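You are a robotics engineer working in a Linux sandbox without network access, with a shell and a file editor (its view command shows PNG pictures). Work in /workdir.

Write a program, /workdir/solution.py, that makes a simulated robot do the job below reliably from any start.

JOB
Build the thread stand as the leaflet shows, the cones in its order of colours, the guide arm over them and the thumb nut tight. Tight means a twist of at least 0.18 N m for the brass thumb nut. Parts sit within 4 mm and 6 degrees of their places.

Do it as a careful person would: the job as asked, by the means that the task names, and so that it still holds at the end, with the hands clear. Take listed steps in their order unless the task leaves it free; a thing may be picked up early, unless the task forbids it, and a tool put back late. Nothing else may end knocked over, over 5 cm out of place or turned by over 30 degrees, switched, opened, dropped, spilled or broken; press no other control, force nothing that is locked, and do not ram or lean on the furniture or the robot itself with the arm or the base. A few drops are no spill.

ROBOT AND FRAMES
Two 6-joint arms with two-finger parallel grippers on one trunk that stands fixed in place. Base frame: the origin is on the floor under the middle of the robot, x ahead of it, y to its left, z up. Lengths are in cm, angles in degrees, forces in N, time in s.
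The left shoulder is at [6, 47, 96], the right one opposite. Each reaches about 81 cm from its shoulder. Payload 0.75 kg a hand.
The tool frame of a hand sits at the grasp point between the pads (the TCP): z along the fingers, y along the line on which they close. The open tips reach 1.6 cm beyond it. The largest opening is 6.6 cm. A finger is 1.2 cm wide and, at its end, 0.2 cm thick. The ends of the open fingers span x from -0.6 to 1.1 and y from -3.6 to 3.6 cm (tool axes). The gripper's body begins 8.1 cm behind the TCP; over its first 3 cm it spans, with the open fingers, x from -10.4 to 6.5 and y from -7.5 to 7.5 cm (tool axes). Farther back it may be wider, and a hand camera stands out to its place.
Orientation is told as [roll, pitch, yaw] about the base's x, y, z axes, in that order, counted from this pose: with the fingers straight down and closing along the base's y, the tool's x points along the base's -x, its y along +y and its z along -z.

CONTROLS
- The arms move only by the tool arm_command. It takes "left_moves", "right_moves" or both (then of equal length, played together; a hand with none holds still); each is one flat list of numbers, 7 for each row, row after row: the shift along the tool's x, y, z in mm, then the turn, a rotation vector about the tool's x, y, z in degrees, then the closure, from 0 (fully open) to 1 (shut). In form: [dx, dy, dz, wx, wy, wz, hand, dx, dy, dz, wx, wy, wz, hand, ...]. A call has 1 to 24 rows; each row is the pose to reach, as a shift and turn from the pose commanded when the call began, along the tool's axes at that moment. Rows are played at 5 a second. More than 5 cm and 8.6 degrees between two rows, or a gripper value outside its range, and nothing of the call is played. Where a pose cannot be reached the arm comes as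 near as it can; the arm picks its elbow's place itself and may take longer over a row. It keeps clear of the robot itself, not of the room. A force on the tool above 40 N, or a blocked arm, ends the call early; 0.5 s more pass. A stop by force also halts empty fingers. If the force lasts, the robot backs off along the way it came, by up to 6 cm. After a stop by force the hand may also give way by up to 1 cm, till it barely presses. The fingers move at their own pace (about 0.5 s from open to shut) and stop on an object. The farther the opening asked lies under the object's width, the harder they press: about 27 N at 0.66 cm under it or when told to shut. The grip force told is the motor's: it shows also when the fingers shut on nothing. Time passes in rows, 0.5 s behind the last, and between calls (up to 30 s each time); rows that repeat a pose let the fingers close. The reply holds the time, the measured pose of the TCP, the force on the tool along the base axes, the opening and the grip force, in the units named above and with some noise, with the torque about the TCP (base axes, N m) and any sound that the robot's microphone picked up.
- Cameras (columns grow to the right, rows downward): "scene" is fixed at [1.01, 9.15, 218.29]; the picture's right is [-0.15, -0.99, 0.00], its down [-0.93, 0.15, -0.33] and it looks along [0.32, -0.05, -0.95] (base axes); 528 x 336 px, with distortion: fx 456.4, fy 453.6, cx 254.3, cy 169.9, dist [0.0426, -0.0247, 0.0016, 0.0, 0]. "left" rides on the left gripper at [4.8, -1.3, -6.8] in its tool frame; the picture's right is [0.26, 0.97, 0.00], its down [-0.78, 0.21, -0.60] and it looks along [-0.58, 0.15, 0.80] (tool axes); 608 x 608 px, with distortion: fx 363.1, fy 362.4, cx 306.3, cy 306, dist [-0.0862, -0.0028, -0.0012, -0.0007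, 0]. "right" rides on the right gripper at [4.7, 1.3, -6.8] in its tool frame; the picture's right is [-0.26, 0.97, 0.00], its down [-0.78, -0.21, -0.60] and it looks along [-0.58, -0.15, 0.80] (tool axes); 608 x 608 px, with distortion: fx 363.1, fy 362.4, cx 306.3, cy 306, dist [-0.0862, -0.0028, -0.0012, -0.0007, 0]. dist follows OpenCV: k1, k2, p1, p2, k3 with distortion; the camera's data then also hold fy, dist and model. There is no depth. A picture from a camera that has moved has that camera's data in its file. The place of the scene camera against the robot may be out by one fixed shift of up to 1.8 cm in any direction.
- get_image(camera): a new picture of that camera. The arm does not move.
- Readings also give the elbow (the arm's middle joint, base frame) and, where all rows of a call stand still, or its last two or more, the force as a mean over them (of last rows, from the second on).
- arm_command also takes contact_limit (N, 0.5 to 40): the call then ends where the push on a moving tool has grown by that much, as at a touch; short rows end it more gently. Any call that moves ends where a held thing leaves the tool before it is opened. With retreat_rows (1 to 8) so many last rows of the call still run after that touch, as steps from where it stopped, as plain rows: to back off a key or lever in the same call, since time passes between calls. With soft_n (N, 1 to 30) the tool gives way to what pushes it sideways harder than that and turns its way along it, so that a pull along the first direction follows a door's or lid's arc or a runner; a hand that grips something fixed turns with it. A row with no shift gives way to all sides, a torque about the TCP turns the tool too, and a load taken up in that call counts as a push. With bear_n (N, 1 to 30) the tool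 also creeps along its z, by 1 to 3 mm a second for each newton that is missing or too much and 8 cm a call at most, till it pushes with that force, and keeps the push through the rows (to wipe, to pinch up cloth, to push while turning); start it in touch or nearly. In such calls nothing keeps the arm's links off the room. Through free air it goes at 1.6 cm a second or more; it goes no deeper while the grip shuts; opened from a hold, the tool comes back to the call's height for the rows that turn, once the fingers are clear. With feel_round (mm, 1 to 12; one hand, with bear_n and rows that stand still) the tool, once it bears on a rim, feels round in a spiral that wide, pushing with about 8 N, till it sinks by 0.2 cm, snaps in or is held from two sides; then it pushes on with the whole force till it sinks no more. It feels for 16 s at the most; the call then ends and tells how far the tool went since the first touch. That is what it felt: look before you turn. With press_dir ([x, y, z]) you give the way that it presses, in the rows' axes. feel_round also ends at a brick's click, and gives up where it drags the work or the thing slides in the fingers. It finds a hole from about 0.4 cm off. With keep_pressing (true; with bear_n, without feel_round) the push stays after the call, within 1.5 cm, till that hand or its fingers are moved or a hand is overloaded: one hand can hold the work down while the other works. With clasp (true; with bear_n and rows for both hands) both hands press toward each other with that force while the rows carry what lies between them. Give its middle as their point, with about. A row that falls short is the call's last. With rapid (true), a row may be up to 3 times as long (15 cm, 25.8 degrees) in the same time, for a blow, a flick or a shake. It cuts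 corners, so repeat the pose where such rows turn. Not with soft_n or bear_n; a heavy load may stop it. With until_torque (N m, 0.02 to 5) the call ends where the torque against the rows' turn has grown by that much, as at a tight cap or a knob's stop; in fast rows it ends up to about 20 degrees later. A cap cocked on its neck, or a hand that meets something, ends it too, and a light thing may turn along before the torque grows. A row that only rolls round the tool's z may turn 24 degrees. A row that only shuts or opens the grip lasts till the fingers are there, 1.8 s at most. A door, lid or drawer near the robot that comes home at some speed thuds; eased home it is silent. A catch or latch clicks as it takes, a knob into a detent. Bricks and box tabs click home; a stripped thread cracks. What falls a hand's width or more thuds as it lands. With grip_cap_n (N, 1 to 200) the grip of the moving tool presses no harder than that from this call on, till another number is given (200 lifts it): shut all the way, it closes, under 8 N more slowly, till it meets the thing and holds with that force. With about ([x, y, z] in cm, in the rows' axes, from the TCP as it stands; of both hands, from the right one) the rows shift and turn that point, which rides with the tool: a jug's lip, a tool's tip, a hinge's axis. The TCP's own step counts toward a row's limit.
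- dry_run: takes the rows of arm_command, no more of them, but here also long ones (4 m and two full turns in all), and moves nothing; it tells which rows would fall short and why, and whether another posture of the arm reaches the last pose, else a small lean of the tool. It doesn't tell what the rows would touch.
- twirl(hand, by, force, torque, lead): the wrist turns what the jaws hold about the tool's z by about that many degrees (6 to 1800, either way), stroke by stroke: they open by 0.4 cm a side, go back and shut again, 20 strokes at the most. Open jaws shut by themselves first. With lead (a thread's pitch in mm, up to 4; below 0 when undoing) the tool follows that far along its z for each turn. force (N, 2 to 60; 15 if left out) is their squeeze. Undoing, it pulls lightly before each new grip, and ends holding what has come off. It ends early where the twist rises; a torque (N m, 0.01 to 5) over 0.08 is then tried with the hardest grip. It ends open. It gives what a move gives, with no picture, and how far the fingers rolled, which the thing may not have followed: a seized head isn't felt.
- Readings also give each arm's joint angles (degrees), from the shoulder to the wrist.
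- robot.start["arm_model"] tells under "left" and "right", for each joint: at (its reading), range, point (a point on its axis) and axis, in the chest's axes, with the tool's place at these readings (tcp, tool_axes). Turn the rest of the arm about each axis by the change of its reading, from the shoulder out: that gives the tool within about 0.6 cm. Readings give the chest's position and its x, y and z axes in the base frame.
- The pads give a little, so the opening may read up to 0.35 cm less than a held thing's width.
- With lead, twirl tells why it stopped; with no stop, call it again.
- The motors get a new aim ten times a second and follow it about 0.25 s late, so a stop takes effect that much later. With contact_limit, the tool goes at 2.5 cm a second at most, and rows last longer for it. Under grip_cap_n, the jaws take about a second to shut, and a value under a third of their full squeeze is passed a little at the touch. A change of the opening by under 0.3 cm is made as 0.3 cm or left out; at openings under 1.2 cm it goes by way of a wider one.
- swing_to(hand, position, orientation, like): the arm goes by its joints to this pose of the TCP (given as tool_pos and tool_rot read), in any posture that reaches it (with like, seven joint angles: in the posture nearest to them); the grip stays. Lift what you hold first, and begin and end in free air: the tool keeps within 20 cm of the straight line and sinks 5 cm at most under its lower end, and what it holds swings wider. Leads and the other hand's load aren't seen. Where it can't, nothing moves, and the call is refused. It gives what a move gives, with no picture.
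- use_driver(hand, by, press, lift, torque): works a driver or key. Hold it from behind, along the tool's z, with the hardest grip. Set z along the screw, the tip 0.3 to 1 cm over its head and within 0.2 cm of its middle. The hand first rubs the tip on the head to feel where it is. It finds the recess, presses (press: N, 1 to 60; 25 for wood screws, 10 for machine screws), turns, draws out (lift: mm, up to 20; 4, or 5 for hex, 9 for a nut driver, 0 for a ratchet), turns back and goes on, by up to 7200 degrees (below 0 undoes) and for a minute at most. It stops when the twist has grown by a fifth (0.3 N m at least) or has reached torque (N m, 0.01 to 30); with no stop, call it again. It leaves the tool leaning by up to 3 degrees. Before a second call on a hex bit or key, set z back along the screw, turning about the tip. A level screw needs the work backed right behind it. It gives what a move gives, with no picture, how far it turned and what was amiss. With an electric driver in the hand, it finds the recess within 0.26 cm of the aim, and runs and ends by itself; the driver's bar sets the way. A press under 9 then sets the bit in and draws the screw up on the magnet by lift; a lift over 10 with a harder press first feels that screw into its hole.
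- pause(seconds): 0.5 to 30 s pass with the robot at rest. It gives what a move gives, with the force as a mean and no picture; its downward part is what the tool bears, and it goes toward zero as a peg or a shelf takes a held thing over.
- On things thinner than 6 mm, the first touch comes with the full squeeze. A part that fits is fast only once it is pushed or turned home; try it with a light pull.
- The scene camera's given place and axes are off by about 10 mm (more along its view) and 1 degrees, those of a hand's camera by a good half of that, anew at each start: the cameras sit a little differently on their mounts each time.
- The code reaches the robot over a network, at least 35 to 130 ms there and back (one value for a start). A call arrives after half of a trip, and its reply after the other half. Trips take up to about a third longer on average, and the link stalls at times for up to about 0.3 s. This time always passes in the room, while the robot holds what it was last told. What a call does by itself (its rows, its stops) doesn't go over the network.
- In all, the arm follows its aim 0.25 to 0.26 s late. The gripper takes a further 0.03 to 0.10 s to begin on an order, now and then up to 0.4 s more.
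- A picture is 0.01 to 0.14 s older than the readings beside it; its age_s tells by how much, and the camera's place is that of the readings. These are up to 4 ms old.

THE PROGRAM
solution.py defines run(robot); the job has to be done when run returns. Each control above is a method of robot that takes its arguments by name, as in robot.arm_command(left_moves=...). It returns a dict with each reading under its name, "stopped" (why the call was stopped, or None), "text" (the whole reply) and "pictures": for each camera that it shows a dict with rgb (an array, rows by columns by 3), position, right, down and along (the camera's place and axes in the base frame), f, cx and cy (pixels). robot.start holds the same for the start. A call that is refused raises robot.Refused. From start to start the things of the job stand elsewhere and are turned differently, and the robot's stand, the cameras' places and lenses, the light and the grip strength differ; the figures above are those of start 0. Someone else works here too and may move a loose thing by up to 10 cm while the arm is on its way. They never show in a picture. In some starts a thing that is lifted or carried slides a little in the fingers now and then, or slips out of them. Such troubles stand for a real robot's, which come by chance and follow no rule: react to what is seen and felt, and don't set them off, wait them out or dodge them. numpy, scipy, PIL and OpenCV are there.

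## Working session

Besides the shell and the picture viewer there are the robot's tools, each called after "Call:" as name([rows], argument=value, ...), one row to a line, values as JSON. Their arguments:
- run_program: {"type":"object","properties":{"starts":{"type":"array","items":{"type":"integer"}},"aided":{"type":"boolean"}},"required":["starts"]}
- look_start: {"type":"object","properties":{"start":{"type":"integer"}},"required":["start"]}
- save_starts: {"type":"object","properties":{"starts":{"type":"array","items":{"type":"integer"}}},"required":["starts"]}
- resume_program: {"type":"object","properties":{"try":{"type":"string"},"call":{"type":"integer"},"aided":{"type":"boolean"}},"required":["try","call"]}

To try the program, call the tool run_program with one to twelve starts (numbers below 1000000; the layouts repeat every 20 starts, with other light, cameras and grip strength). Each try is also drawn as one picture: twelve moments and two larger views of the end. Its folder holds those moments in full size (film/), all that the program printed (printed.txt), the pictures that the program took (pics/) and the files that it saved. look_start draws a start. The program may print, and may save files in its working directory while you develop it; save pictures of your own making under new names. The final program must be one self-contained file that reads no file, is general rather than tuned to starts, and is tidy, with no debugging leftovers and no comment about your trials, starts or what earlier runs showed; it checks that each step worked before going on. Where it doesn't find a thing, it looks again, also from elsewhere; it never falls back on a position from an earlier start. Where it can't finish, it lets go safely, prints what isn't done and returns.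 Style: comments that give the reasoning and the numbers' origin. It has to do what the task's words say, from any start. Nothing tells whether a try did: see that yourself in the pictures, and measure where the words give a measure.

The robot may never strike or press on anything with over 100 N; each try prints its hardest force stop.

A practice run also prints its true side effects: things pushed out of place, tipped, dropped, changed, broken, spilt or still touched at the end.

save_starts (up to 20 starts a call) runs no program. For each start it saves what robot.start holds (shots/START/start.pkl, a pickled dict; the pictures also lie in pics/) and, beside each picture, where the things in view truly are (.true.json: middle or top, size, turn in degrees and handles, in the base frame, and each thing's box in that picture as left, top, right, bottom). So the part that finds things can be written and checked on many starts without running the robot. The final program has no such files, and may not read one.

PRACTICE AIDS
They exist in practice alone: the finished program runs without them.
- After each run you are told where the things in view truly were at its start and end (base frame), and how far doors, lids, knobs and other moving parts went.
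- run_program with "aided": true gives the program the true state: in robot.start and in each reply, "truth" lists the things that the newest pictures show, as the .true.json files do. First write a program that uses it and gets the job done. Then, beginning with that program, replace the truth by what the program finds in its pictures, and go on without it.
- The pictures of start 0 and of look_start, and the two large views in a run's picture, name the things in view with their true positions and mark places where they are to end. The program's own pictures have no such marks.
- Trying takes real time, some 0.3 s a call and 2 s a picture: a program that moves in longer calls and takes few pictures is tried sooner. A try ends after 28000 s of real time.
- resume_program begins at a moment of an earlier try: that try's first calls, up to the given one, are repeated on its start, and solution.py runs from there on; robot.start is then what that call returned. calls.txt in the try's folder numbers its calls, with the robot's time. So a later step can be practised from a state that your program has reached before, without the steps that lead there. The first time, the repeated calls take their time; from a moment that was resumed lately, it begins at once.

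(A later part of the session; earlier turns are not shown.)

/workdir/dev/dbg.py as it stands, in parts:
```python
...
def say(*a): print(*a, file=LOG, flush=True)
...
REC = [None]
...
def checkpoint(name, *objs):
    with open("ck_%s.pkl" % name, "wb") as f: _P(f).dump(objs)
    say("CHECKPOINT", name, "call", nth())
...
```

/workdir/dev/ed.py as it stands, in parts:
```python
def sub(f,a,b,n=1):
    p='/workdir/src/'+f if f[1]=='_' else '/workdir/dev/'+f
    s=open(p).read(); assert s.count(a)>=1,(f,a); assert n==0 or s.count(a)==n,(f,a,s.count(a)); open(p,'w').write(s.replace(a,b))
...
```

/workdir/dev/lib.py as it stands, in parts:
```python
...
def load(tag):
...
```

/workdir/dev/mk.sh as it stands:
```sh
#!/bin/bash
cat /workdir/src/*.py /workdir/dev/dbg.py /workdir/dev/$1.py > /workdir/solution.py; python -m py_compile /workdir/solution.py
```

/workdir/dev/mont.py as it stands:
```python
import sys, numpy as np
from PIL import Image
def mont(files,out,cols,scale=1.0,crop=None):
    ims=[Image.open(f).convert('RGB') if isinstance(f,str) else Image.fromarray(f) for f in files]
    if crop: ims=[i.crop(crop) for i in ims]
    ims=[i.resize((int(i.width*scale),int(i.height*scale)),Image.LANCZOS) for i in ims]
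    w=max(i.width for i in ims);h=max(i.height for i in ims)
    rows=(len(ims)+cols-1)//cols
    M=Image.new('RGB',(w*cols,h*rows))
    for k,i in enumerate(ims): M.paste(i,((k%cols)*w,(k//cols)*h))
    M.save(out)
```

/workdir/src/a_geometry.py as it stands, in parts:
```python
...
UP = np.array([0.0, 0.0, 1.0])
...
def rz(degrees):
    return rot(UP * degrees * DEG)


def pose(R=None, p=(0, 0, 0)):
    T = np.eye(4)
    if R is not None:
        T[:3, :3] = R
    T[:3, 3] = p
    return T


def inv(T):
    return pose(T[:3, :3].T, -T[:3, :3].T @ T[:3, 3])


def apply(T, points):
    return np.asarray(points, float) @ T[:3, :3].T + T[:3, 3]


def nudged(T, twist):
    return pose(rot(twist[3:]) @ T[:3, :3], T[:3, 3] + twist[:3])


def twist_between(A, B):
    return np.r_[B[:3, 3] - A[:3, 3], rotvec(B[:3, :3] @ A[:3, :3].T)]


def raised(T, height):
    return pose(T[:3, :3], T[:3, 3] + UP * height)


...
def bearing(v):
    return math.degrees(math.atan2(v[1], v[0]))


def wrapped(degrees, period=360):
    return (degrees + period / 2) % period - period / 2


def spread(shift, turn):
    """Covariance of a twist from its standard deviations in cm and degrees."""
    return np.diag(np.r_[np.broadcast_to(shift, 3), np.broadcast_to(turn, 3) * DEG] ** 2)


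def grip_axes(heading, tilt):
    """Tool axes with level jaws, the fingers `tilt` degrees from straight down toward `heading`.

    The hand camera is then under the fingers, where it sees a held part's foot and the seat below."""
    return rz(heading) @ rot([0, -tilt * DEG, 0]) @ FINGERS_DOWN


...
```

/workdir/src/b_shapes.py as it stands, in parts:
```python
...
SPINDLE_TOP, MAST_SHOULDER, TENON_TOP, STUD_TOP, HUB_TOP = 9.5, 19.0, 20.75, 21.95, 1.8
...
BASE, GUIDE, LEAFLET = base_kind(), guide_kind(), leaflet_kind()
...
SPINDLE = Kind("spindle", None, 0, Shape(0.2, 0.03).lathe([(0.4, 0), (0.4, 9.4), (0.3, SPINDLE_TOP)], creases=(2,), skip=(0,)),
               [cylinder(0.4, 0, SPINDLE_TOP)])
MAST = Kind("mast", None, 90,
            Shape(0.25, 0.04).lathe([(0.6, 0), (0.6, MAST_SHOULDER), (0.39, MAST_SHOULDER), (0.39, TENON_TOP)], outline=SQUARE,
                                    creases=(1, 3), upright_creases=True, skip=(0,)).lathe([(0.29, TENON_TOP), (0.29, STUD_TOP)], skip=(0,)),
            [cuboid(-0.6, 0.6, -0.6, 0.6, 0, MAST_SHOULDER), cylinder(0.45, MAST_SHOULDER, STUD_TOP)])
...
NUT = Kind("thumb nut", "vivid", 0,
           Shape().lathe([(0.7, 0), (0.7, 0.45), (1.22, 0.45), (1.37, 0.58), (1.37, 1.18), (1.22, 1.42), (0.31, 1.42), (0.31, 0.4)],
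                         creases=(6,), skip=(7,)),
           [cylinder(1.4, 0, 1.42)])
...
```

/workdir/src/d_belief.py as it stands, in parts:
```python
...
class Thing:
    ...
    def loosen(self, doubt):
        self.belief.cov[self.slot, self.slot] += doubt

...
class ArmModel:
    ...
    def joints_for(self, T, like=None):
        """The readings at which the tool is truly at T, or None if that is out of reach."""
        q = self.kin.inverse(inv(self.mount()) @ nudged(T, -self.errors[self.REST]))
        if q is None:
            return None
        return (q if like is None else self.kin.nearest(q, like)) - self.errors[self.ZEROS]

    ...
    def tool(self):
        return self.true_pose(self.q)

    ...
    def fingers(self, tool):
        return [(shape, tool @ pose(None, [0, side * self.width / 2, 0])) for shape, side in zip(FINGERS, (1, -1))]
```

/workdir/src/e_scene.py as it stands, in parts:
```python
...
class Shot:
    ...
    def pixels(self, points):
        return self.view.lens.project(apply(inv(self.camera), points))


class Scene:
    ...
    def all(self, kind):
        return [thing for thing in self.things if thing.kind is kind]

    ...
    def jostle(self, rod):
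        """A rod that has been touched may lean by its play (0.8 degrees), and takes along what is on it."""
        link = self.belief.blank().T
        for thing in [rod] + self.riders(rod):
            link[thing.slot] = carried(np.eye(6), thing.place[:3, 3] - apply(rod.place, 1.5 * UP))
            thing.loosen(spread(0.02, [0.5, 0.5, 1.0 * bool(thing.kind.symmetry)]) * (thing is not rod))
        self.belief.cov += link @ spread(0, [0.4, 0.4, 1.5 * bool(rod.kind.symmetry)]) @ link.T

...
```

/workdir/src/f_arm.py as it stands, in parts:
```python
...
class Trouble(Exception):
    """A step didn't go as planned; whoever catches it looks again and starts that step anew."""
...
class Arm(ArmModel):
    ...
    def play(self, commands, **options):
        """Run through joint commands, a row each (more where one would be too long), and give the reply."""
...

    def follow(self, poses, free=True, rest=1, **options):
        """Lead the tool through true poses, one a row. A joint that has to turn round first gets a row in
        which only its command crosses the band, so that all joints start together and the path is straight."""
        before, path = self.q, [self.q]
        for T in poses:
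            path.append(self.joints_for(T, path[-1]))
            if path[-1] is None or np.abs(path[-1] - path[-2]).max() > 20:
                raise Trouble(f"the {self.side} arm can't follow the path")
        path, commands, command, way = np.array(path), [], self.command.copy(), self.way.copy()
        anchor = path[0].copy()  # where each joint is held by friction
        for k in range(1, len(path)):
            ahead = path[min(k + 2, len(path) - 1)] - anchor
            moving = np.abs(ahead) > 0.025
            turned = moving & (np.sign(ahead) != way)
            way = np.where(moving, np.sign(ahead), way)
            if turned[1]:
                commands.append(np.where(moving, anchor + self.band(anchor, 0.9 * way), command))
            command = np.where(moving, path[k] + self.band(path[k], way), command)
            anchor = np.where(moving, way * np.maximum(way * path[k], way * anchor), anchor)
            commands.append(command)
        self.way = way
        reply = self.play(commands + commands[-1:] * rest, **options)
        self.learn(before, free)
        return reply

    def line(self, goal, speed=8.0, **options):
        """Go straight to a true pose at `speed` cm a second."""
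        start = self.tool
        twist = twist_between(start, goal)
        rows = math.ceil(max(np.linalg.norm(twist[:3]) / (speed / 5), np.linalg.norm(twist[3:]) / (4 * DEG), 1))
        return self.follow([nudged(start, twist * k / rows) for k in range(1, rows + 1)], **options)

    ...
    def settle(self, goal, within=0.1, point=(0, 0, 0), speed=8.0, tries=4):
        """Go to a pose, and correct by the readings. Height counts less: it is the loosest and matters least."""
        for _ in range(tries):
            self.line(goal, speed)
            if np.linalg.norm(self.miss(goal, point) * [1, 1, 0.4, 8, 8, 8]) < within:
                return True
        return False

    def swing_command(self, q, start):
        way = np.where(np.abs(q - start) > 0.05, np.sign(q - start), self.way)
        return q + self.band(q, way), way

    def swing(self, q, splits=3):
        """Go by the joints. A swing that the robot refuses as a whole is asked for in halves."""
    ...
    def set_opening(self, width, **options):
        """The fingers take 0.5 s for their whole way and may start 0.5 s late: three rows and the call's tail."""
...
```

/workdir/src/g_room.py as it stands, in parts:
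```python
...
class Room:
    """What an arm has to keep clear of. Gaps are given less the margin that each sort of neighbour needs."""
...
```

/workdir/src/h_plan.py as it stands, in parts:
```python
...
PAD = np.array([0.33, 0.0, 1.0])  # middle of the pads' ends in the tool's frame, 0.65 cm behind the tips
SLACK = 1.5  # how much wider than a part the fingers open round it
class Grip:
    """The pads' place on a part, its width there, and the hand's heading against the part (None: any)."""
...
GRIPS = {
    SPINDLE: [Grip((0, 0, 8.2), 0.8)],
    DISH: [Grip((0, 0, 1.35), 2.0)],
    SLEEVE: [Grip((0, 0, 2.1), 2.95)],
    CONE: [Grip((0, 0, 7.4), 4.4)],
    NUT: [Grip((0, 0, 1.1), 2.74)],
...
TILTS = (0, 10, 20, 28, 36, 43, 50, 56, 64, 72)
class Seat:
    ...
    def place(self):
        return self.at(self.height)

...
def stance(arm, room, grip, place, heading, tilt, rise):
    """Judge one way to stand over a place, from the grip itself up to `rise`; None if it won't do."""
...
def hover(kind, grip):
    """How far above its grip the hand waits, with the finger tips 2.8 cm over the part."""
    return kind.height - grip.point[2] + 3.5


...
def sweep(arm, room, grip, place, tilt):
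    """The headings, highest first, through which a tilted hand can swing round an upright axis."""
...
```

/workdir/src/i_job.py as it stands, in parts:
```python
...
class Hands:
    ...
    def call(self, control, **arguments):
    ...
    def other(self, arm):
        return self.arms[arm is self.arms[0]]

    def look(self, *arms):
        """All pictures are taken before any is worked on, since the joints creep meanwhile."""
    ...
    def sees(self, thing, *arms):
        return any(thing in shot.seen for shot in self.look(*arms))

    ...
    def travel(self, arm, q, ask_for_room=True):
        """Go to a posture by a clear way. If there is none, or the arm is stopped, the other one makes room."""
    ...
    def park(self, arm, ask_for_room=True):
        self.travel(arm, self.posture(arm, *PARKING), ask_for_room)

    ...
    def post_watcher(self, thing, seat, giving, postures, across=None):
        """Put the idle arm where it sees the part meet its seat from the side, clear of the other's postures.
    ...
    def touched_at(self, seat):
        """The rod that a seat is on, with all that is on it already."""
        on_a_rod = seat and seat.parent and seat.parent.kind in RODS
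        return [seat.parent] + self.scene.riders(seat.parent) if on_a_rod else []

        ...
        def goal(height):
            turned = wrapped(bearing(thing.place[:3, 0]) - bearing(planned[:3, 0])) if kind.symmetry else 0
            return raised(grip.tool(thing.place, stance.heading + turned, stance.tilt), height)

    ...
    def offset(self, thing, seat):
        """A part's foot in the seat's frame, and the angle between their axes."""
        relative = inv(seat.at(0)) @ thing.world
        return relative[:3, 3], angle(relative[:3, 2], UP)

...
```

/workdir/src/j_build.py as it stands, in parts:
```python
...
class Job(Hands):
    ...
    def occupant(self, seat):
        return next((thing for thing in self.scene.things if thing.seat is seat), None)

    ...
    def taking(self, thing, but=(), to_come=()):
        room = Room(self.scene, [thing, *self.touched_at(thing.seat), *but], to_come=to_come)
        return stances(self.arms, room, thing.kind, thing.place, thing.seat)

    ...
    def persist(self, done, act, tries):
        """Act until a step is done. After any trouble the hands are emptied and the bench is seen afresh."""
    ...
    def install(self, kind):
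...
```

```bash
cd /workdir/dev; cat ed.py; python - <<'EOF'
from ed import *
sub('f_arm.py','''        before, path = self.q, [self.q]
        for T in poses:
            path.append(self.joints_for(T, path[-1]))
            if path[-1] is None or np.abs(path[-1] - path[-2]).max() > 20:
                raise Trouble(f"the {self.side} arm can't follow the path")
        path, commands, command, way = np.array(path), [], self.command.copy(), self.way.copy()
''','''        before, path = self.q, [self.q]
        for A, B in zip([self.tool] + poses, poses):
            path += self.joints_along(A, B, path[-1])
        path, commands, command, way = np.array(path), [], self.command.copy(), self.way.copy()
''')
sub('f_arm.py','''    def follow(self, poses, free=True, rest=1, **options):
''','''    def joints_along(self, A, B, like, splits=2):
        """The joints at pose B, led up to by those on the way from A where a joint has far to go."""
        q = self.joints_for(B, like)
        if q is not None and np.abs(q - like).max() < 14:
            return [q]
        if q is None or not splits:
            raise Trouble(f"the {self.side} arm can't follow the path")
        half = nudged(A, twist_between(A, B) / 2)
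        first = self.joints_along(A, half, like, splits - 1)
        return first + self.joints_along(half, B, first[-1], splits - 1)

    def follow(self, poses, free=True, rest=1, **options):
''')
sub('f_arm.py','''        """Go to a pose, and correct by the readings. Height counts less: it is the loosest and matters least."""
        for _ in range(tries):
            self.line(goal, speed)
            if np.linalg.norm(self.miss(goal, point) * [1, 1, 0.4, 8, 8, 8]) < within:
                return True
        return False
''','''        """Go to a pose, and correct by the readings. Height counts less: it is the loosest and matters least.
        Where a correction gains little, friction is higher than reckoned, and the next one aims beyond the goal."""
        aim, last = goal, np.inf
        for _ in range(tries):
            self.line(aim, speed)
            miss = np.linalg.norm(self.miss(goal, point) * [1, 1, 0.4, 8, 8, 8])
            if miss < within:
                return
            if 0.7 * last < miss < 0.6:
                aim = nudged(aim, 0.7 * self.miss(goal))
            last = miss
''')
EOF
cat > m7.py <<'EOF'
def main(robot):
    self = job = Job(robot)
    job.clear_ahead = lambda kind: None
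    job.persist(lambda: job.scene.all(MAST), job.survey, 3)
    for kind in (MAST, GUIDE, NUT): job.install(kind)
    del job.clear_ahead
    job.call("pause", seconds=0.5); checkpoint("tighten", job)
    scene, seat = self.scene, self.seats[NUT][0]
    nut, grip, home = self.occupant(seat), Grip((0, 0, 1.2), 2.74), MAST_SHOULDER + HUB_TOP
    room = Room(scene, self.touched_at(seat))
    options = [(sweep(arm, room, grip, seat.at(home), tilt), arm, tilt) for arm in self.arms for tilt in TILTS]
    options = [(headings, arm, tilt) for headings, arm, tilt in options
               if len(headings) > 4 and stance(arm, room, grip, nut.place, np.median(headings), tilt, hover(NUT, grip))]
    say([(a.side, t, round(h.min()), round(h.max())) for h, a, t in options])
    headings, arm, tilt = max(options, key=lambda option: np.ptp(option[0]) - 1.2 * option[2])
    say("TILT", tilt)
    middle, stroke = np.median(headings), headings[::2]
    V = [0.0, 0.0]
    def at(heading, height=0.0): return pose(None, rz(heading)[:, 0] * V[0]) @ raised(grip.tool(nut.place, heading, tilt), height + V[1])
    def turn_to(heading, height=0.0, **options):
        now = bearing(-arm.tool[:3, 0] + arm.tool[:3, 2])
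        count = math.ceil(abs(wrapped(heading - now)) / 7 + 0.01)
        r = arm.follow([at(now + wrapped(heading - now) * k / count, height * min(k / 3, 1)) for k in range(1, count + 1)], **options)
        lever = (arm.tool[:3, 3] - nut.place[:3, 3]) / 100
        return r[arm.side + "_torque"][2] + np.cross(lever, r[arm.side + "_wrist_force"])[2]
    st = stance(arm, room, grip, nut.place, middle, tilt, hover(NUT, grip))
    self.post_watcher(nut, seat, st, [st.joints[0]])
    w = self.other(arm)
    self.travel(arm, arm.joints_for(at(middle, hover(NUT, grip))))
    arm.set_opening(grip.width + SLACK, grip_cap_n=27)
    self.look(arm, w)
    for k in range(2):
        arm.settle(at(middle), 0.1, PAD, speed=5)
        self.look(arm, w)
    def pic(name):
        shots = self.look(arm, w)
        for sh in shots:
            cv2.imwrite(name + sh.arm.side[0] + "_raw.png", sh.view.rgb.astype(np.uint8)[..., ::-1])
            pts = [sh.pixels(apply(place, shape.pieces[-1][2])) for shape, place in arm.fingers(arm.tool)]
            pickle.dump((pts, sh.pixels(apply(nut.place, NUT.shape.points)), sh.camera, arm.tool, nut.place, arm.width, sh.view.lens.f, sh.view.lens.c, sh.view.lens.dist), open(name + sh.arm.side[0] + ".pkl", "wb"))
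        say(name, "nut in tool", apply(inv(arm.tool), apply(nut.place, grip.point)))
    pic("open")
    arm.set_opening(0)
    pic("shut")
    arm.set_opening(grip.width + SLACK)
    self.park(w)
    last = [None]
    def look_again():
        scene.jostle(seat.parent)
        nut.loosen(spread([0, 0, 0.03], 0)); self.sees(nut, arm)
        t = [t for t in REC[0].log[-1][2]["truth"] if "nut" in t["name"]][0]
        d = 0 if last[0] is None else wrapped(t["yaw"] - last[0]); last[0] = t["yaw"]
        return self.offset(nut, seat)[0][2] - home, d
    marks = np.linspace(stroke[0], stroke[-1], 4)[1:]
    def one(shut, gap):
        arm.settle(at(stroke[0]), 0.15, PAD, tries=2)
        miss = arm.miss(at(stroke[0]), PAD)[:3]
        if shut: arm.set_opening(0)
        w0 = arm.width
        M = [turn_to(h, -float(np.clip(gap - 0.35, 0.0, 0.3)) * shut, free=not shut) for h in marks]
        w1 = arm.width
        arm.set_opening(grip.width + SLACK)
        turn_to(stroke[0])
        gap, d = look_again()
        say("STROKE", shut, V, np.round(np.array(M) - IDLE, 2), "w %.2f %.2f" % (w0, w1), "gap %.2f turned %.0f" % (gap, d), "miss", miss)
        nut.place = raised(nut.place, 0)
        return gap, d, M
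    turn_to(stroke[0]); gap, d = look_again()
    IDLE = np.zeros(3)
    IDLE = np.mean([one(0, gap)[2] for _ in range(3)], 0)
    for k in range(25):
        gap, d, M = one(1, gap)
        if abs(d) < 20 and gap < 0.2: break
    for v in [(-0.4, 0), (0, 0.25), (0, 0), (0.4, 0), (0.8, 0), (0, -0.2), (0.4, -0.2), (0, 0)]:
        V[:] = v
        for _ in range(2): one(1, 0)
    arm.set_opening(grip.width + SLACK, grip_cap_n=200)
    V[:] = (0.3, -0.1)
    for _ in range(2): one(1, 0)
    V[:] = (0, 0)
    one(0, 0)
    turn_to(middle)
    arm.line(at(middle, hover(NUT, grip)))
    self.park(arm)
EOF
./mk.sh m7
```

```text
def sub(f,a,b,n=1):
    p='/workdir/src/'+f if f[1]=='_' else '/workdir/dev/'+f
    s=open(p).read(); assert s.count(a)>=1,(f,a); assert n==0 or s.count(a)==n,(f,a,s.count(a)); open(p,'w').write(s.replace(a,b))
def between(f,a,b,new):
    """replace from the start of a up to (not including) b"""
    p='/workdir/src/'+f; s=open(p).read(); i=s.index(a); j=s.index(b,i+1) if b else len(s); open(p,'w').write(s[:i]+new+s[j:])
```

Call:
run_program(starts=[41,42], aided=true)

```text
start 41: the program ran to its end; ended at 59 s after 32 calls; force stops 0; side effects: none; picture: runs/019_start41/film.png
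truly, at the start (base frame, cm): spindle middle [50.0, -25.0, 79.3], turned -90.0 degrees; cone dish middle [30.1, 15.9, 74.8], turned -172.0 degrees; tapered sleeve middle [27.2, 24.7, 75.6], turned -106.0 degrees; overlock cone middle [41.7, 26.7, 79.0], turned -18.0 degrees; spindle middle [50.0, -29.5, 79.3], turned -90.0 degrees; cone dish middle [39.1, 14.1, 74.8], turned -161.0 degrees; tapered sleeve middle [29.7, 4.7, 75.6], turned -28.0 degrees; overlock cone middle [62.7, 27.4, 79.0], turned 112.0 degrees; spindle middle [50.0, -34.0, 79.3], turned -90.0 degrees; cone dish middle [37.5, -0.3, 74.8], turned -108.0 degrees; tapered sleeve middle [46.8, 13.4, 75.6], turned -64.0 degrees; overlock cone middle [33.7, 24.3, 79.0], turned -96.0 degrees; square mast middle [50.0, -39.5, 85.6], turned -90.0 degrees; thread guide arm middle [40.5, -32.5, 74.9], turned -102.0 degrees; brass thumb nut middle [33.4, -10.1, 74.7], turned 110.0 degrees; thread stand leaflet middle [64.5, -7.1, 87.3], turned -89.0 degrees
truly, at the end (base frame, cm): spindle middle [50.0, -25.0, 79.3], turned -90.0 degrees; cone dish middle [30.1, 15.9, 74.8], turned -172.0 degrees; tapered sleeve middle [27.2, 24.7, 75.6], turned -106.0 degrees; overlock cone middle [41.7, 26.7, 79.0], turned -18.0 degrees; spindle middle [50.0, -29.5, 79.3], turned -90.0 degrees; cone dish middle [39.1, 14.1, 74.8], turned -161.0 degrees; tapered sleeve middle [29.7, 4.7, 75.6], turned -28.0 degrees; overlock cone middle [62.7, 27.4, 79.0], turned 112.0 degrees; spindle middle [50.0, -34.0, 79.3], turned -90.0 degrees; cone dish middle [37.5, -0.3, 74.8], turned -108.0 degrees; tapered sleeve middle [46.8, 13.4, 75.6], turned -64.0 degrees; overlock cone middle [33.7, 24.3, 79.0], turned -96.0 degrees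; square mast middle [50.0, -39.5, 85.6], turned -90.0 degrees; thread guide arm middle [40.5, -32.5, 74.9], turned -102.0 degrees; brass thumb nut middle [33.4, -10.1, 74.7], turned 110.0 degrees
#32 CRASH AttributeError("Can't get local object 'main.<locals>.<lambda>'") checkpoint:2373 < _ck:2339 < main:2387 < run:2355

start 42: the program ran to its end; ended at 58 s after 32 calls; force stops 0; side effects: none; picture: runs/019_start42/film.png
truly, at the start (base frame, cm): spindle middle [55.0, -25.0, 79.3], turned -90.0 degrees; cone dish middle [35.6, 16.0, 74.8], turned -105.0 degrees; tapered sleeve middle [37.7, 8.3, 75.6], turned 40.0 degrees; overlock cone middle [51.6, 27.2, 79.0], turned -91.0 degrees; spindle middle [55.0, -29.5, 79.3], turned -90.0 degrees; cone dish middle [45.8, 11.8, 74.8], turned 36.0 degrees; tapered sleeve middle [42.7, -2.4, 75.6], turned -169.0 degrees; overlock cone middle [65.9, 26.5, 79.0], turned -68.0 degrees; spindle middle [55.0, -34.0, 79.3], turned -90.0 degrees; cone dish middle [55.1, 14.7, 74.8], turned -84.0 degrees; tapered sleeve middle [35.4, -19.3, 75.6], turned -134.0 degrees; overlock cone middle [42.1, 26.3, 79.0], turned -7.0 degrees; square mast middle [55.0, -39.5, 85.6], turned -90.0 degrees; thread guide arm middle [44.9, -27.7, 74.9], turned -84.0 degrees; brass thumb nut middle [37.1, 0.1, 74.7], turned -61.0 degrees; thread stand leaflet middle [70.1, -1.2, 87.3], turned -91.0 degrees
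truly, at the end (base frame, cm): spindle middle [55.0, -25.0, 79.3], turned -90.0 degrees; cone dish middle [35.6, 16.0, 74.8], turned -105.0 degrees; tapered sleeve middle [37.7, 8.3, 75.6], turned 40.0 degrees; overlock cone middle [51.6, 27.2, 79.0], turned -91.0 degrees; spindle middle [55.0, -29.5, 79.3], turned -90.0 degrees; cone dish middle [45.8, 11.8, 74.8], turned 36.0 degrees; tapered sleeve middle [42.7, -2.4, 75.6], turned -169.0 degrees; overlock cone middle [65.9, 26.5, 79.0], turned -68.0 degrees; spindle middle [55.0, -34.0, 79.3], turned -90.0 degrees; cone dish middle [55.1, 14.7, 74.8], turned -84.0 degrees; tapered sleeve middle [35.4, -19.3, 75.6], turned -134.0 degrees; overlock cone middle [42.1, 26.3, 79.0], turned -7.0 degrees; square mast middle [55.0, -39.5, 85.6], turned -90.0 degrees; thread guide arm middle [44.9, -27.7, 74.9], turned -84.0 degrees; brass thumb nut middle [37.1, 0.1, 74.7], turned -61.0 degrees
#32 CRASH AttributeError("Can't get local object 'main.<locals>.<lambda>'") checkpoint:2373 < _ck:2339 < main:2387 < run:2355
```

```bash
cd /workdir/dev; sed -i 's/    job.clear_ahead = lambda kind: None/    Job.clear_ahead = lambda self, kind: None/; /    del job.clear_ahead/d' m7.py; ./mk.sh m7
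```

```text
(no output)
```

Call:
run_program(starts=[41,42], aided=true)

```text
start 41: the program ran to its end; ended at 600 s after 362 calls; force stops 1, the hardest at 40 N; side effects: stand nut is still touched; picture: runs/020_start41/film.png
truly, at the start (base frame, cm): spindle middle [50.0, -25.0, 79.3], turned -90.0 degrees; cone dish middle [30.1, 15.9, 74.8], turned -172.0 degrees; tapered sleeve middle [27.2, 24.7, 75.6], turned -106.0 degrees; overlock cone middle [41.7, 26.7, 79.0], turned -18.0 degrees; spindle middle [50.0, -29.5, 79.3], turned -90.0 degrees; cone dish middle [39.1, 14.1, 74.8], turned -161.0 degrees; tapered sleeve middle [29.7, 4.7, 75.6], turned -28.0 degrees; overlock cone middle [62.7, 27.4, 79.0], turned 112.0 degrees; spindle middle [50.0, -34.0, 79.3], turned -90.0 degrees; cone dish middle [37.5, -0.3, 74.8], turned -108.0 degrees; tapered sleeve middle [46.8, 13.4, 75.6], turned -64.0 degrees; overlock cone middle [33.7, 24.3, 79.0], turned -96.0 degrees; square mast middle [50.0, -39.5, 85.6], turned -90.0 degrees; thread guide arm middle [40.5, -32.5, 74.9], turned -102.0 degrees; brass thumb nut middle [33.4, -10.1, 74.7], turned 110.0 degrees; thread stand leaflet middle [64.5, -7.1, 87.3], turned -89.0 degrees
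truly, at the end (base frame, cm): spindle middle [50.0, -25.0, 79.3], turned -90.0 degrees; cone dish middle [30.1, 15.9, 74.8], turned -172.0 degrees; tapered sleeve middle [27.2, 24.7, 75.6], turned -106.0 degrees; overlock cone middle [41.7, 26.7, 79.0], turned -18.0 degrees; spindle middle [50.0, -29.5, 79.3], turned -90.0 degrees; cone dish middle [39.1, 14.1, 74.8], turned -161.0 degrees; tapered sleeve middle [29.7, 4.7, 75.6], turned -28.0 degrees; overlock cone middle [62.7, 27.4, 79.0], turned 112.0 degrees; spindle middle [50.0, -34.0, 79.3], turned -90.0 degrees; cone dish middle [37.5, -0.3, 74.8], turned -108.0 degrees; tapered sleeve middle [46.8, 13.4, 75.6], turned -64.0 degrees; overlock cone middle [33.7, 24.3, 79.0], turned -96.0 degrees; square mast middle [50.6, -4.9, 86.0], turned -90.0 degrees; thread guide arm middle [48.0, -4.7, 94.9], turned -91.0 degrees; brass thumb nut middle [50.8, -4.7, 96.5], turned 71.0 degrees; thread stand leaflet middle [64.5, -7.1, 87.3], turned -89.0 degrees
#362 CRASH Trouble('the right arm was stopped: stopped in row 8 (right hand): the force on the tool passed its limit at 40 N (the readings are from after the stop); the commanded pose is now the measured one') stopped:1184 < play:1177 < follow:1220 < turn_to:2404 < one:2441 < main:2457 < run:2355

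start 42: the program ran to its end; ended at 747 s after 467 calls; force stops 0; side effects: stand nut is still touched; picture: runs/020_start42/film.png
truly, at the start (base frame, cm): spindle middle [55.0, -25.0, 79.3], turned -90.0 degrees; cone dish middle [35.6, 16.0, 74.8], turned -105.0 degrees; tapered sleeve middle [37.7, 8.3, 75.6], turned 40.0 degrees; overlock cone middle [51.6, 27.2, 79.0], turned -91.0 degrees; spindle middle [55.0, -29.5, 79.3], turned -90.0 degrees; cone dish middle [45.8, 11.8, 74.8], turned 36.0 degrees; tapered sleeve middle [42.7, -2.4, 75.6], turned -169.0 degrees; overlock cone middle [65.9, 26.5, 79.0], turned -68.0 degrees; spindle middle [55.0, -34.0, 79.3], turned -90.0 degrees; cone dish middle [55.1, 14.7, 74.8], turned -84.0 degrees; tapered sleeve middle [35.4, -19.3, 75.6], turned -134.0 degrees; overlock cone middle [42.1, 26.3, 79.0], turned -7.0 degrees; square mast middle [55.0, -39.5, 85.6], turned -90.0 degrees; thread guide arm middle [44.9, -27.7, 74.9], turned -84.0 degrees; brass thumb nut middle [37.1, 0.1, 74.7], turned -61.0 degrees; thread stand leaflet middle [70.1, -1.2, 87.3], turned -91.0 degrees
truly, at the end (base frame, cm): spindle middle [55.0, -25.0, 79.3], turned -90.0 degrees; cone dish middle [35.6, 16.0, 74.8], turned -105.0 degrees; tapered sleeve middle [37.7, 8.3, 75.6], turned 40.0 degrees; overlock cone middle [51.6, 27.2, 79.0], turned -91.0 degrees; spindle middle [55.0, -29.5, 79.3], turned -90.0 degrees; cone dish middle [45.8, 11.8, 74.8], turned 36.0 degrees; tapered sleeve middle [42.7, -2.4, 75.6], turned -169.0 degrees; overlock cone middle [65.9, 26.5, 79.0], turned -68.0 degrees; spindle middle [55.0, -34.0, 79.3], turned -90.0 degrees; cone dish middle [55.1, 14.7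, 74.8], turned -84.0 degrees; tapered sleeve middle [35.4, -19.3, 75.6], turned -134.0 degrees; overlock cone middle [42.1, 26.3, 79.0], turned -7.0 degrees; square mast middle [55.8, -4.8, 86.0], turned -90.0 degrees; thread guide arm middle [53.3, -4.5, 95.0], turned -91.0 degrees; brass thumb nut middle [56.0, -4.5, 96.5], turned -81.0 degrees; thread stand leaflet middle [70.1, -1.2, 87.3], turned -91.0 degrees
#467 CRASH Trouble('the right arm was stopped: stopped in row 12 (right hand): the held thing left the tool; the commanded pose is now the measured one') stopped:1184 < play:1177 < follow:1220 < turn_to:2404 < one:2441 < main:2457 < run:2355
```

```bash
cd /workdir/runs; for s in 41 42; do grep "TILT\|STROKE\|nut in tool\|^\[(" 020_start$s/dbg.txt | cut -c1-200; done
```

```text
[('left', 43, -84, -14), ('left', 50, -91, -7), ('left', 56, -98, 0), ('right', 20, 1, 82), ('right', 28, -13, 99), ('right', 36, -20, 106), ('right', 43, -23, 110), ('right', 50, -23, 110), ('right',
TILT 36
open nut in tool [0.58 0.08 1.22]
shut nut in tool [0.57 0.07 1.3 ]
STROKE 0 [0.0, 0.0] [0.16 0.07 0.2 ] w 4.26 4.26 gap 0.60 turned 0 miss [0.03 0.02 0.01]
STROKE 0 [0.0, 0.0] [0.1  0.08 0.13] w 4.26 4.26 gap 0.61 turned 0 miss [0.05 0.02 0.  ]
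STROKE 0 [0.0, 0.0] [0.08 0.07 0.2 ] w 4.26 4.26 gap 0.62 turned 0 miss [0.04 0.02 0.03]
STROKE 1 [0.0, 0.0] [0.03 0.03 0.04] w 2.64 2.64 gap 0.62 turned -125 miss [ 0.1   0.11 -0.11]
STROKE 1 [0.0, 0.0] [-0.01  0.01  0.02] w 2.64 2.64 gap 0.60 turned -125 miss [ 0.06  0.   -0.07]
STROKE 1 [0.0, 0.0] [0.01 0.02 0.06] w 2.67 2.64 gap 0.58 turned -119 miss [-0.03  0.03 -0.09]
STROKE 1 [0.0, 0.0] [-0.02  0.07  0.03] w 2.67 2.64 gap 0.56 turned -124 miss [ 0.04 -0.11  0.03]
STROKE 1 [0.0, 0.0] [ 0.05  0.05 -0.02] w 2.70 2.67 gap 0.53 turned -124 miss [ 0.04 -0.05  0.02]
STROKE 1 [0.0, 0.0] [0.04 0.02 0.07] w 2.70 2.70 gap 0.51 turned -125 miss [ 0.04 -0.07 -0.03]
STROKE 1 [0.0, 0.0] [0.02 0.08 0.07] w 2.67 2.67 gap 0.48 turned -127 miss [ 0.01  0.03 -0.03]
STROKE 1 [0.0, 0.0] [0.04 0.05 0.06] w 2.64 2.64 gap 0.46 turned -126 miss [ 0.08 -0.06  0.03]
STROKE 1 [0.0, 0.0] [-0.01  0.03  0.03] w 2.64 2.64 gap 0.42 turned -125 miss [ 0.05 -0.09  0.02]
STROKE 1 [0.0, 0.0] [0.01 0.03 0.02] w 2.67 2.67 gap 0.38 turned -125 miss [ 0.17 -0.06 -0.09]
STROKE 1 [0.0, 0.0] [-0.    0.06  0.07] w 2.70 2.70 gap 0.36 turned -124 miss [ 0.08 -0.02 -0.04]
STROKE 1 [0.0, 0.0] [ 0.02 -0.02  0.09] w 2.70 2.70 gap 0.33 turned -125 miss [-0.05  0.03 -0.02]
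STROKE 1 [0.0, 0.0] [0.03 0.04 0.06] w 2.67 2.67 gap 0.30 turned -126 miss [-0.04 -0.03  0.  ]
STROKE 1 [0.0, 0.0] [0.03 0.03 0.01] w 2.64 2.64 gap 0.27 turned -126 miss [-0.06 -0.06  0.02]
STROKE 1 [0.0, 0.0] [-0.01  0.06  0.07] w 2.64 2.64 gap 0.23 turned -123 miss [-0.01  0.02 -0.07]
STROKE 1 [0.0, 0.0] [-0.    0.06  0.08] w 2.67 2.64 gap 0.20 turned -121 miss [-0.07 -0.1  -0.03]
STROKE 1 [0.0, 0.0] [ 0.    0.05 -0.01] w 2.67 2.67 gap 0.17 turned -123 miss [ 0.06 -0.03 -0.07]
STROKE 1 [0.0, 0.0] [0.07 0.22 0.19] w 2.70 2.70 gap 0.15 turned -64 miss [-0.07  0.08 -0.06]
STROKE 1 [0.0, 0.0] [0.02 0.3  0.18] w 2.70 2.70 gap 0.15 turned -2 miss [-0.   -0.04  0.04]
[('left', 50, -71, -22), ('left', 56, -78, -11), ('right', 28, 9, 72), ('right', 36, -5, 89), ('right', 43, -12, 96), ('right', 50, -19, 100), ('right', 72, -26, 107)]
TILT 50
open nut in tool [0.28 0.08 1.05]
shut nut in tool [0.29 0.07 1.08]
STROKE 0 [0.0, 0.0] [0.15 0.17 0.16] w 4.25 4.25 gap 0.59 turned 0 miss [-0.03 -0.05 -0.  ]
STROKE 0 [0.0, 0.0] [0.19 0.17 0.23] w 4.25 4.25 gap 0.59 turned 0 miss [0.05 0.05 0.03]
STROKE 0 [0.0, 0.0] [0.14 0.14 0.23] w 4.25 4.25 gap 0.59 turned 0 miss [ 0.   -0.   -0.11]
STROKE 1 [0.0, 0.0] [0.03 0.03 0.  ] w 2.65 2.65 gap 0.57 turned -119 miss [ 0.05  0.05 -0.06]
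STROKE 1 [0.0, 0.0] [-0.01  0.03  0.04] w 2.65 2.65 gap 0.53 turned -118 miss [ 0.05  0.01 -0.15]
STROKE 1 [0.0, 0.0] [ 0.05 -0.02  0.03] w 2.65 2.65 gap 0.50 turned -118 miss [-0.07  0.12 -0.07]
STROKE 1 [0.0, 0.0] [ 0.03 -0.02  0.06] w 2.69 2.65 gap 0.48 turned -120 miss [-0.04  0.01 -0.02]
STROKE 1 [0.0, 0.0] [ 0.01 -0.02  0.05] w 2.65 2.65 gap 0.46 turned -118 miss [-0.05  0.04  0.73]
STROKE 1 [0.0, 0.0] [-0.01 -0.    0.04] w 2.69 2.65 gap 0.43 turned -121 miss [-0.06  0.04 -0.2 ]
STROKE 1 [0.0, 0.0] [0.03 0.02 0.08] w 2.69 2.65 gap 0.39 turned -119 miss [-0.1   0.01 -0.15]
STROKE 1 [0.0, 0.0] [0.02 0.01 0.03] w 2.69 2.65 gap 0.37 turned -120 miss [-0.13 -0.03 -0.18]
STROKE 1 [0.0, 0.0] [0.02 0.01 0.06] w 2.69 2.65 gap 0.33 turned -119 miss [ 0.06  0.04 -0.29]
STROKE 1 [0.0, 0.0] [0.02 0.02 0.05] w 2.69 2.69 gap 0.29 turned -119 miss [-0.04 -0.05  0.01]
STROKE 1 [0.0, 0.0] [ 0.04 -0.05  0.02] w 2.69 2.69 gap 0.26 turned -118 miss [-0.08  0.04 -0.14]
STROKE 1 [0.0, 0.0] [0.06 0.05 0.06] w 2.69 2.69 gap 0.23 turned -119 miss [ 0.01  0.05 -0.11]
STROKE 1 [0.0, 0.0] [ 0.04 -0.02  0.03] w 2.69 2.69 gap 0.19 turned -118 miss [ 0.05  0.03 -0.19]
STROKE 1 [0.0, 0.0] [0.05 0.02 0.09] w 2.69 2.69 gap 0.16 turned -118 miss [-0.08  0.01  0.  ]
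STROKE 1 [0.0, 0.0] [0.03 0.01 0.08] w 2.69 2.69 gap 0.13 turned -117 miss [ 0.02  0.01 -0.13]
STROKE 1 [0.0, 0.0] [ 0.04 -0.08  0.06] w 2.69 2.69 gap 0.10 turned -116 miss [-0.1   0.1  -0.06]
STROKE 1 [0.0, 0.0] [0.05 0.   0.09] w 2.69 2.65 gap 0.07 turned -113 miss [ 0.03 -0.01 -0.08]
STROKE 1 [0.0, 0.0] [ 0.   -0.18  0.05] w 2.65 2.65 gap 0.04 turned -118 miss [-0.02 -0.02  0.02]
STROKE 1 [0.0, 0.0] [0.22 0.21 0.24] w 2.65 2.69 gap 0.03 turned -48 miss [ 0.02  0.07 -0.1 ]
STROKE 1 [0.0, 0.0] [0.08 0.21 0.22] w 2.69 2.65 gap 0.02 turned 1 miss [ 0.09  0.1  -0.02]
```

```bash
cd /workdir/dev; cat > sv.py <<'EOF'
import sys,pickle,cv2,numpy as np
from mont import mont
ims=[]
for run in sys.argv[1:]:
  for name in ('openl','shutl'):
    im=cv2.imread(f'/workdir/runs/{run}/{name}_raw.png')[...,::-1]
    pts,nut,*_=pickle.load(open(f'/workdir/runs/{run}/{name}.pkl','rb'))
    c=nut.mean(0); h=55; s=5
    M=np.array([[-s,0,s*(c[0]+h)],[0,-s,s*(c[1]+h)]],float)
    z=cv2.warpAffine(np.ascontiguousarray(im),M,(2*h*s,2*h*s),flags=cv2.INTER_CUBIC)
    z=(255*(z/255.)**0.7).astype(np.uint8)
    for p in pts:
        q=(p@M[:,:2].T+M[:,2]).astype(int)
        for i in range(4):
            cv2.line(z,tuple(map(int,q[i])),tuple(map(int,q[i+4])),(0,255,0),1,cv2.LINE_AA); cv2.line(z,tuple(map(int,q[4+i])),tuple(map(int,q[4+(i+1)%4])),(255,0,0),1,cv2.LINE_AA)
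    ims.append(z)
mont(ims,'/workdir/v/a.png',2)
EOF
python sv.py 020_start41 020_start42; tail -12 ../runs/020_start41/dbg.txt | cut -c1-200
```

```text
   #356 open r 4.2 t587 F[-11.1, -15.3, -3.7] M[0.16, -0.03, 0.11] w4.20 g0
    o98 r 
   offset [-0.04  0.   20.95] lean 0.2 yaw -0.0 entry 21.95 height 21.45
STROKE 1 [0.0, 0.0] [0.02 0.3  0.18] w 2.70 2.70 gap 0.15 turned -2 miss [-0.   -0.04  0.04]
   #359 line r z24.1 miss [ 0.09  0.09 -0.11] [0.25 0.01 0.11] t594 F[18.7, 10.9, 2.9] M[-0.1, 0.1, 0.07] w4.20 g0
   #360 open r 0.0 t596 F[13.4, 8.0, 0.5] M[-0.2, 0.1, 0.12] w2.67 g25
   #361 follow r t598 F[5.1, 0.6, 3.1] M[-0.13, 0.26, 0.35] w2.58 g22
STOPPED stopped in row 8 (right hand): the force on the tool passed its limit at 40 N (the readings are from after the stop); the commanded pose is now the measured one
TROUBLE in follow 362 Trouble the right arm was stopped: stopped in row 8 (right hand): the force on the tool passed its limit at 40 N (the readings are from after the stop); the commanded pose is now
CRASH Trouble('the right arm was stopped: stopped in row 8 (right hand): the force on the tool passed its limit at 40 N (the readings are from after the stop); the commanded pose is now the measured o
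PRINT #362 CRASH Trouble('the right arm was stopped: stopped in row 8 (right hand): the force on the tool passed its limit at 40 N (the readings are from after the stop); the commanded pose is now the
END calls 362 pics 98 cpu 89
```

View /workdir/v/a.png

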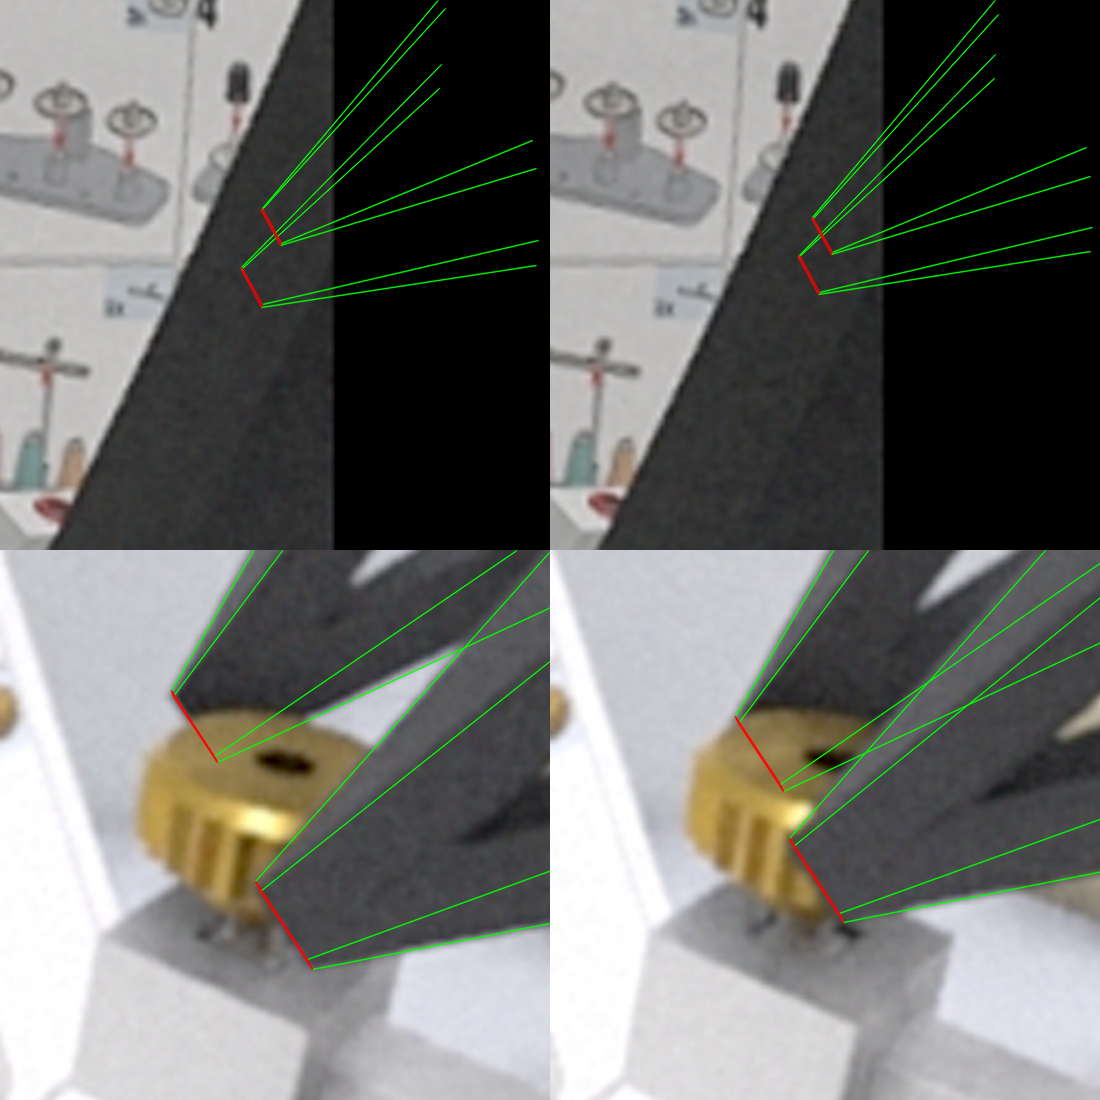

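```bash
cd /workdir/dev; cat > m8.py <<'EOF'
def main(robot):
    self = job = Job(robot)
    job.persist(lambda: job.scene.all(MAST), job.survey, 3)
    job.call("pause", seconds=0.5); checkpoint("probe", job)
    rod = max(job.scene.all(SPINDLE), key=lambda t: t.place[1, 3])
    arm = job.arms[1]
    opts = job.taking(rod)
    st = opts[arm, GRIPS[SPINDLE][0], 0]
    say("heading", st.heading)
    R = grip_axes(st.heading, 0)
    def at(x, z): return pose(R, apply(rod.place, UP * SPINDLE_TOP) - R @ [x, 0, z])
    job.park(job.arms[0])
    job.travel(arm, arm.joints_for(at(0.2, 4.5)))
    arm.set_opening(2.3, grip_cap_n=8)
    for z in (4.5, 2.5, 1.0):
        arm.settle(at(0.2, z), 0.1, PAD); job.look(arm)
    def probe(x, z):
        arm.settle(at(x, z), 0.05, PAD, speed=3, tries=5)
        job.scene.jostle(rod); job.look(arm)
        p = apply(inv(arm.tool), apply(rod.place, UP * SPINDLE_TOP))
        arm.closure = 1.0; r = arm.play([arm.command] * 8)
        say("PROBE aim", x, z, "top in tool", p, "width %.2f" % arm.width, "g %.0f" % r["right_grasp_force"])
        arm.set_opening(2.3)
    for z in (1.8, 1.65, 1.5, 1.35, 1.2, 1.05, 0.9, 0.75): probe(0.2, z)
    for x in (0.4, 0.55, 0.7, 0.85, 1.0, 1.15, 1.3): probe(x, 0.6)
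    for x in (-0.1, -0.25, -0.4, -0.55, -0.7, -0.85, -1.0): probe(x, 0.6)
    arm.line(at(0.2, 5))
EOF
./mk.sh m8
```

```text
(no output)
```

Call:
run_program(starts=[41], aided=true)

```text
start 41: the program ran to its end; ended at 102 s after 63 calls; force stops 0; side effects: none; picture: runs/021_start41/film.png
truly, at the start (base frame, cm): spindle middle [50.0, -25.0, 79.3], turned -90.0 degrees; cone dish middle [30.1, 15.9, 74.8], turned -172.0 degrees; tapered sleeve middle [27.2, 24.7, 75.6], turned -106.0 degrees; overlock cone middle [41.7, 26.7, 79.0], turned -18.0 degrees; spindle middle [50.0, -29.5, 79.3], turned -90.0 degrees; cone dish middle [39.1, 14.1, 74.8], turned -161.0 degrees; tapered sleeve middle [29.7, 4.7, 75.6], turned -28.0 degrees; overlock cone middle [62.7, 27.4, 79.0], turned 112.0 degrees; spindle middle [50.0, -34.0, 79.3], turned -90.0 degrees; cone dish middle [37.5, -0.3, 74.8], turned -108.0 degrees; tapered sleeve middle [46.8, 13.4, 75.6], turned -64.0 degrees; overlock cone middle [33.7, 24.3, 79.0], turned -96.0 degrees; square mast middle [50.0, -39.5, 85.6], turned -90.0 degrees; thread guide arm middle [40.5, -32.5, 74.9], turned -102.0 degrees; brass thumb nut middle [33.4, -10.1, 74.7], turned 110.0 degrees; thread stand leaflet middle [64.5, -7.1, 87.3], turned -89.0 degrees
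truly, at the end (base frame, cm): spindle middle [50.0, -25.0, 79.4], turned -90.0 degrees; cone dish middle [30.1, 15.9, 74.8], turned -172.0 degrees; tapered sleeve middle [27.2, 24.7, 75.6], turned -106.0 degrees; overlock cone middle [41.7, 26.7, 79.0], turned -18.0 degrees; spindle middle [50.0, -29.5, 79.3], turned -90.0 degrees; cone dish middle [39.1, 14.1, 74.8], turned -161.0 degrees; tapered sleeve middle [29.7, 4.7, 75.6], turned -28.0 degrees; overlock cone middle [62.7, 27.4, 79.0], turned 112.0 degrees; spindle middle [50.0, -34.0, 79.3], turned -90.0 degrees; cone dish middle [37.5, -0.3, 74.8], turned -108.0 degrees; tapered sleeve middle [46.8, 13.4, 75.6], turned -64.0 degrees; overlock cone middle [33.7, 24.3, 79.0], turned -96.0 degrees; square mast middle [50.0, -39.5, 85.6], turned -90.0 degrees; thread guide arm middle [40.5, -32.5, 74.9], turned -102.0 degrees; brass thumb nut middle [33.4, -10.1, 74.7], turned 110.0 degrees; thread stand leaflet middle [64.5, -7.1, 87.3], turned -89.0 degrees
#63 CRASH Trouble('the right arm was stopped: stopped in row 2 (right hand): the held thing left the tool; the commanded pose is now the measured one') stopped:1184 < play:1177 < probe:2403 < main:2406 < run:2355
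```

```bash
cd /workdir/runs; grep "PROBE\|heading" 021_start41/dbg.txt | cut -c1-200; grep -n "" 017_start51/dbg.txt | awk -F: '$1>=118' | grep -v "    o" | sed -n '1,200p' | grep -B14 -A6 "STOPPED" | cut -c1-170
```

```text
heading 26.385544149222167
PROBE aim 0.2 1.8 top in tool [0.19 0.06 1.81] width 0.00 g 17
PROBE aim 0.2 1.65 top in tool [0.22 0.05 1.74] width 0.00 g 3
120:   offset [-0.03 -0.04  0.95] lean 0.6 yaw -0.0 entry 3.20 height 1.00
121:   #110 swing l [ 57.  20. 114. -15.   6.  18.] miss [-0.03 -0.02 -0.38  0.94  0.25 -1.14]
122:   #110 open l 6.6 t203 F[4.9, -8.3, -2.8] M[0.18, 0.05, 0.02] w6.61 g0
123:TAKE #110 spin14 [ 50.09 -24.69   0.57] right tilt 0 heading 27 grip [0.  0.  8.2] cost 0.0 cpu 97
124:   #111 swing r [26. 33. 76.  1. 72. -1.] miss [ 0.12  0.08 -0.18 -0.11 -0.03  0.03]
125:   #111 open r 2.3 t204 F[11.3, 5.8, -0.3] M[-0.14, 0.12, -0.02] w2.27 g0
127:   #113 line r z12.4 miss [-0.16 -0.13 -0.05] [0.03 0.07 0.16] t206 F[3.3, 1.2, 3.7] M[-0.1, 0.2, 0.07] w2.27 g0
129:   #115 line r z9.8 miss [-0.09 -0.01 -0.08] [0.03 0.16 0.28] t208 F[2.6, 2.0, 4.0] M[-0.08, 0.2, -0.02] w2.27 g0
131:   #117 open r 0.0 t210 F[5.0, 3.4, 9.7] M[-0.11, 0.2, 0.01] w0.66 g29
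132:STOPPED stopped in row 6 (right hand): the held thing left the tool; the commanded pose is now the measured one
133:TROUBLE in follow 118 Slipped the spindle slipped out of the right hand
134:PRINT #118 the spindle slipped out of the right hand
135:   #118 open l 6.6 t212 F[0.7, -1.5, 0.5] M[0.22, 0.08, 0.0] w6.61 g0
136:LOSE spin14 [ 50.06 -24.74   5.1 ]
137:   #119 open r 1.5 t214 F[1.8, 1.3, 0.7] M[-0.02, 0.06, -0.02] w1.50 g0
138:PRINT #119 no spindle is to be found for the open seats
```

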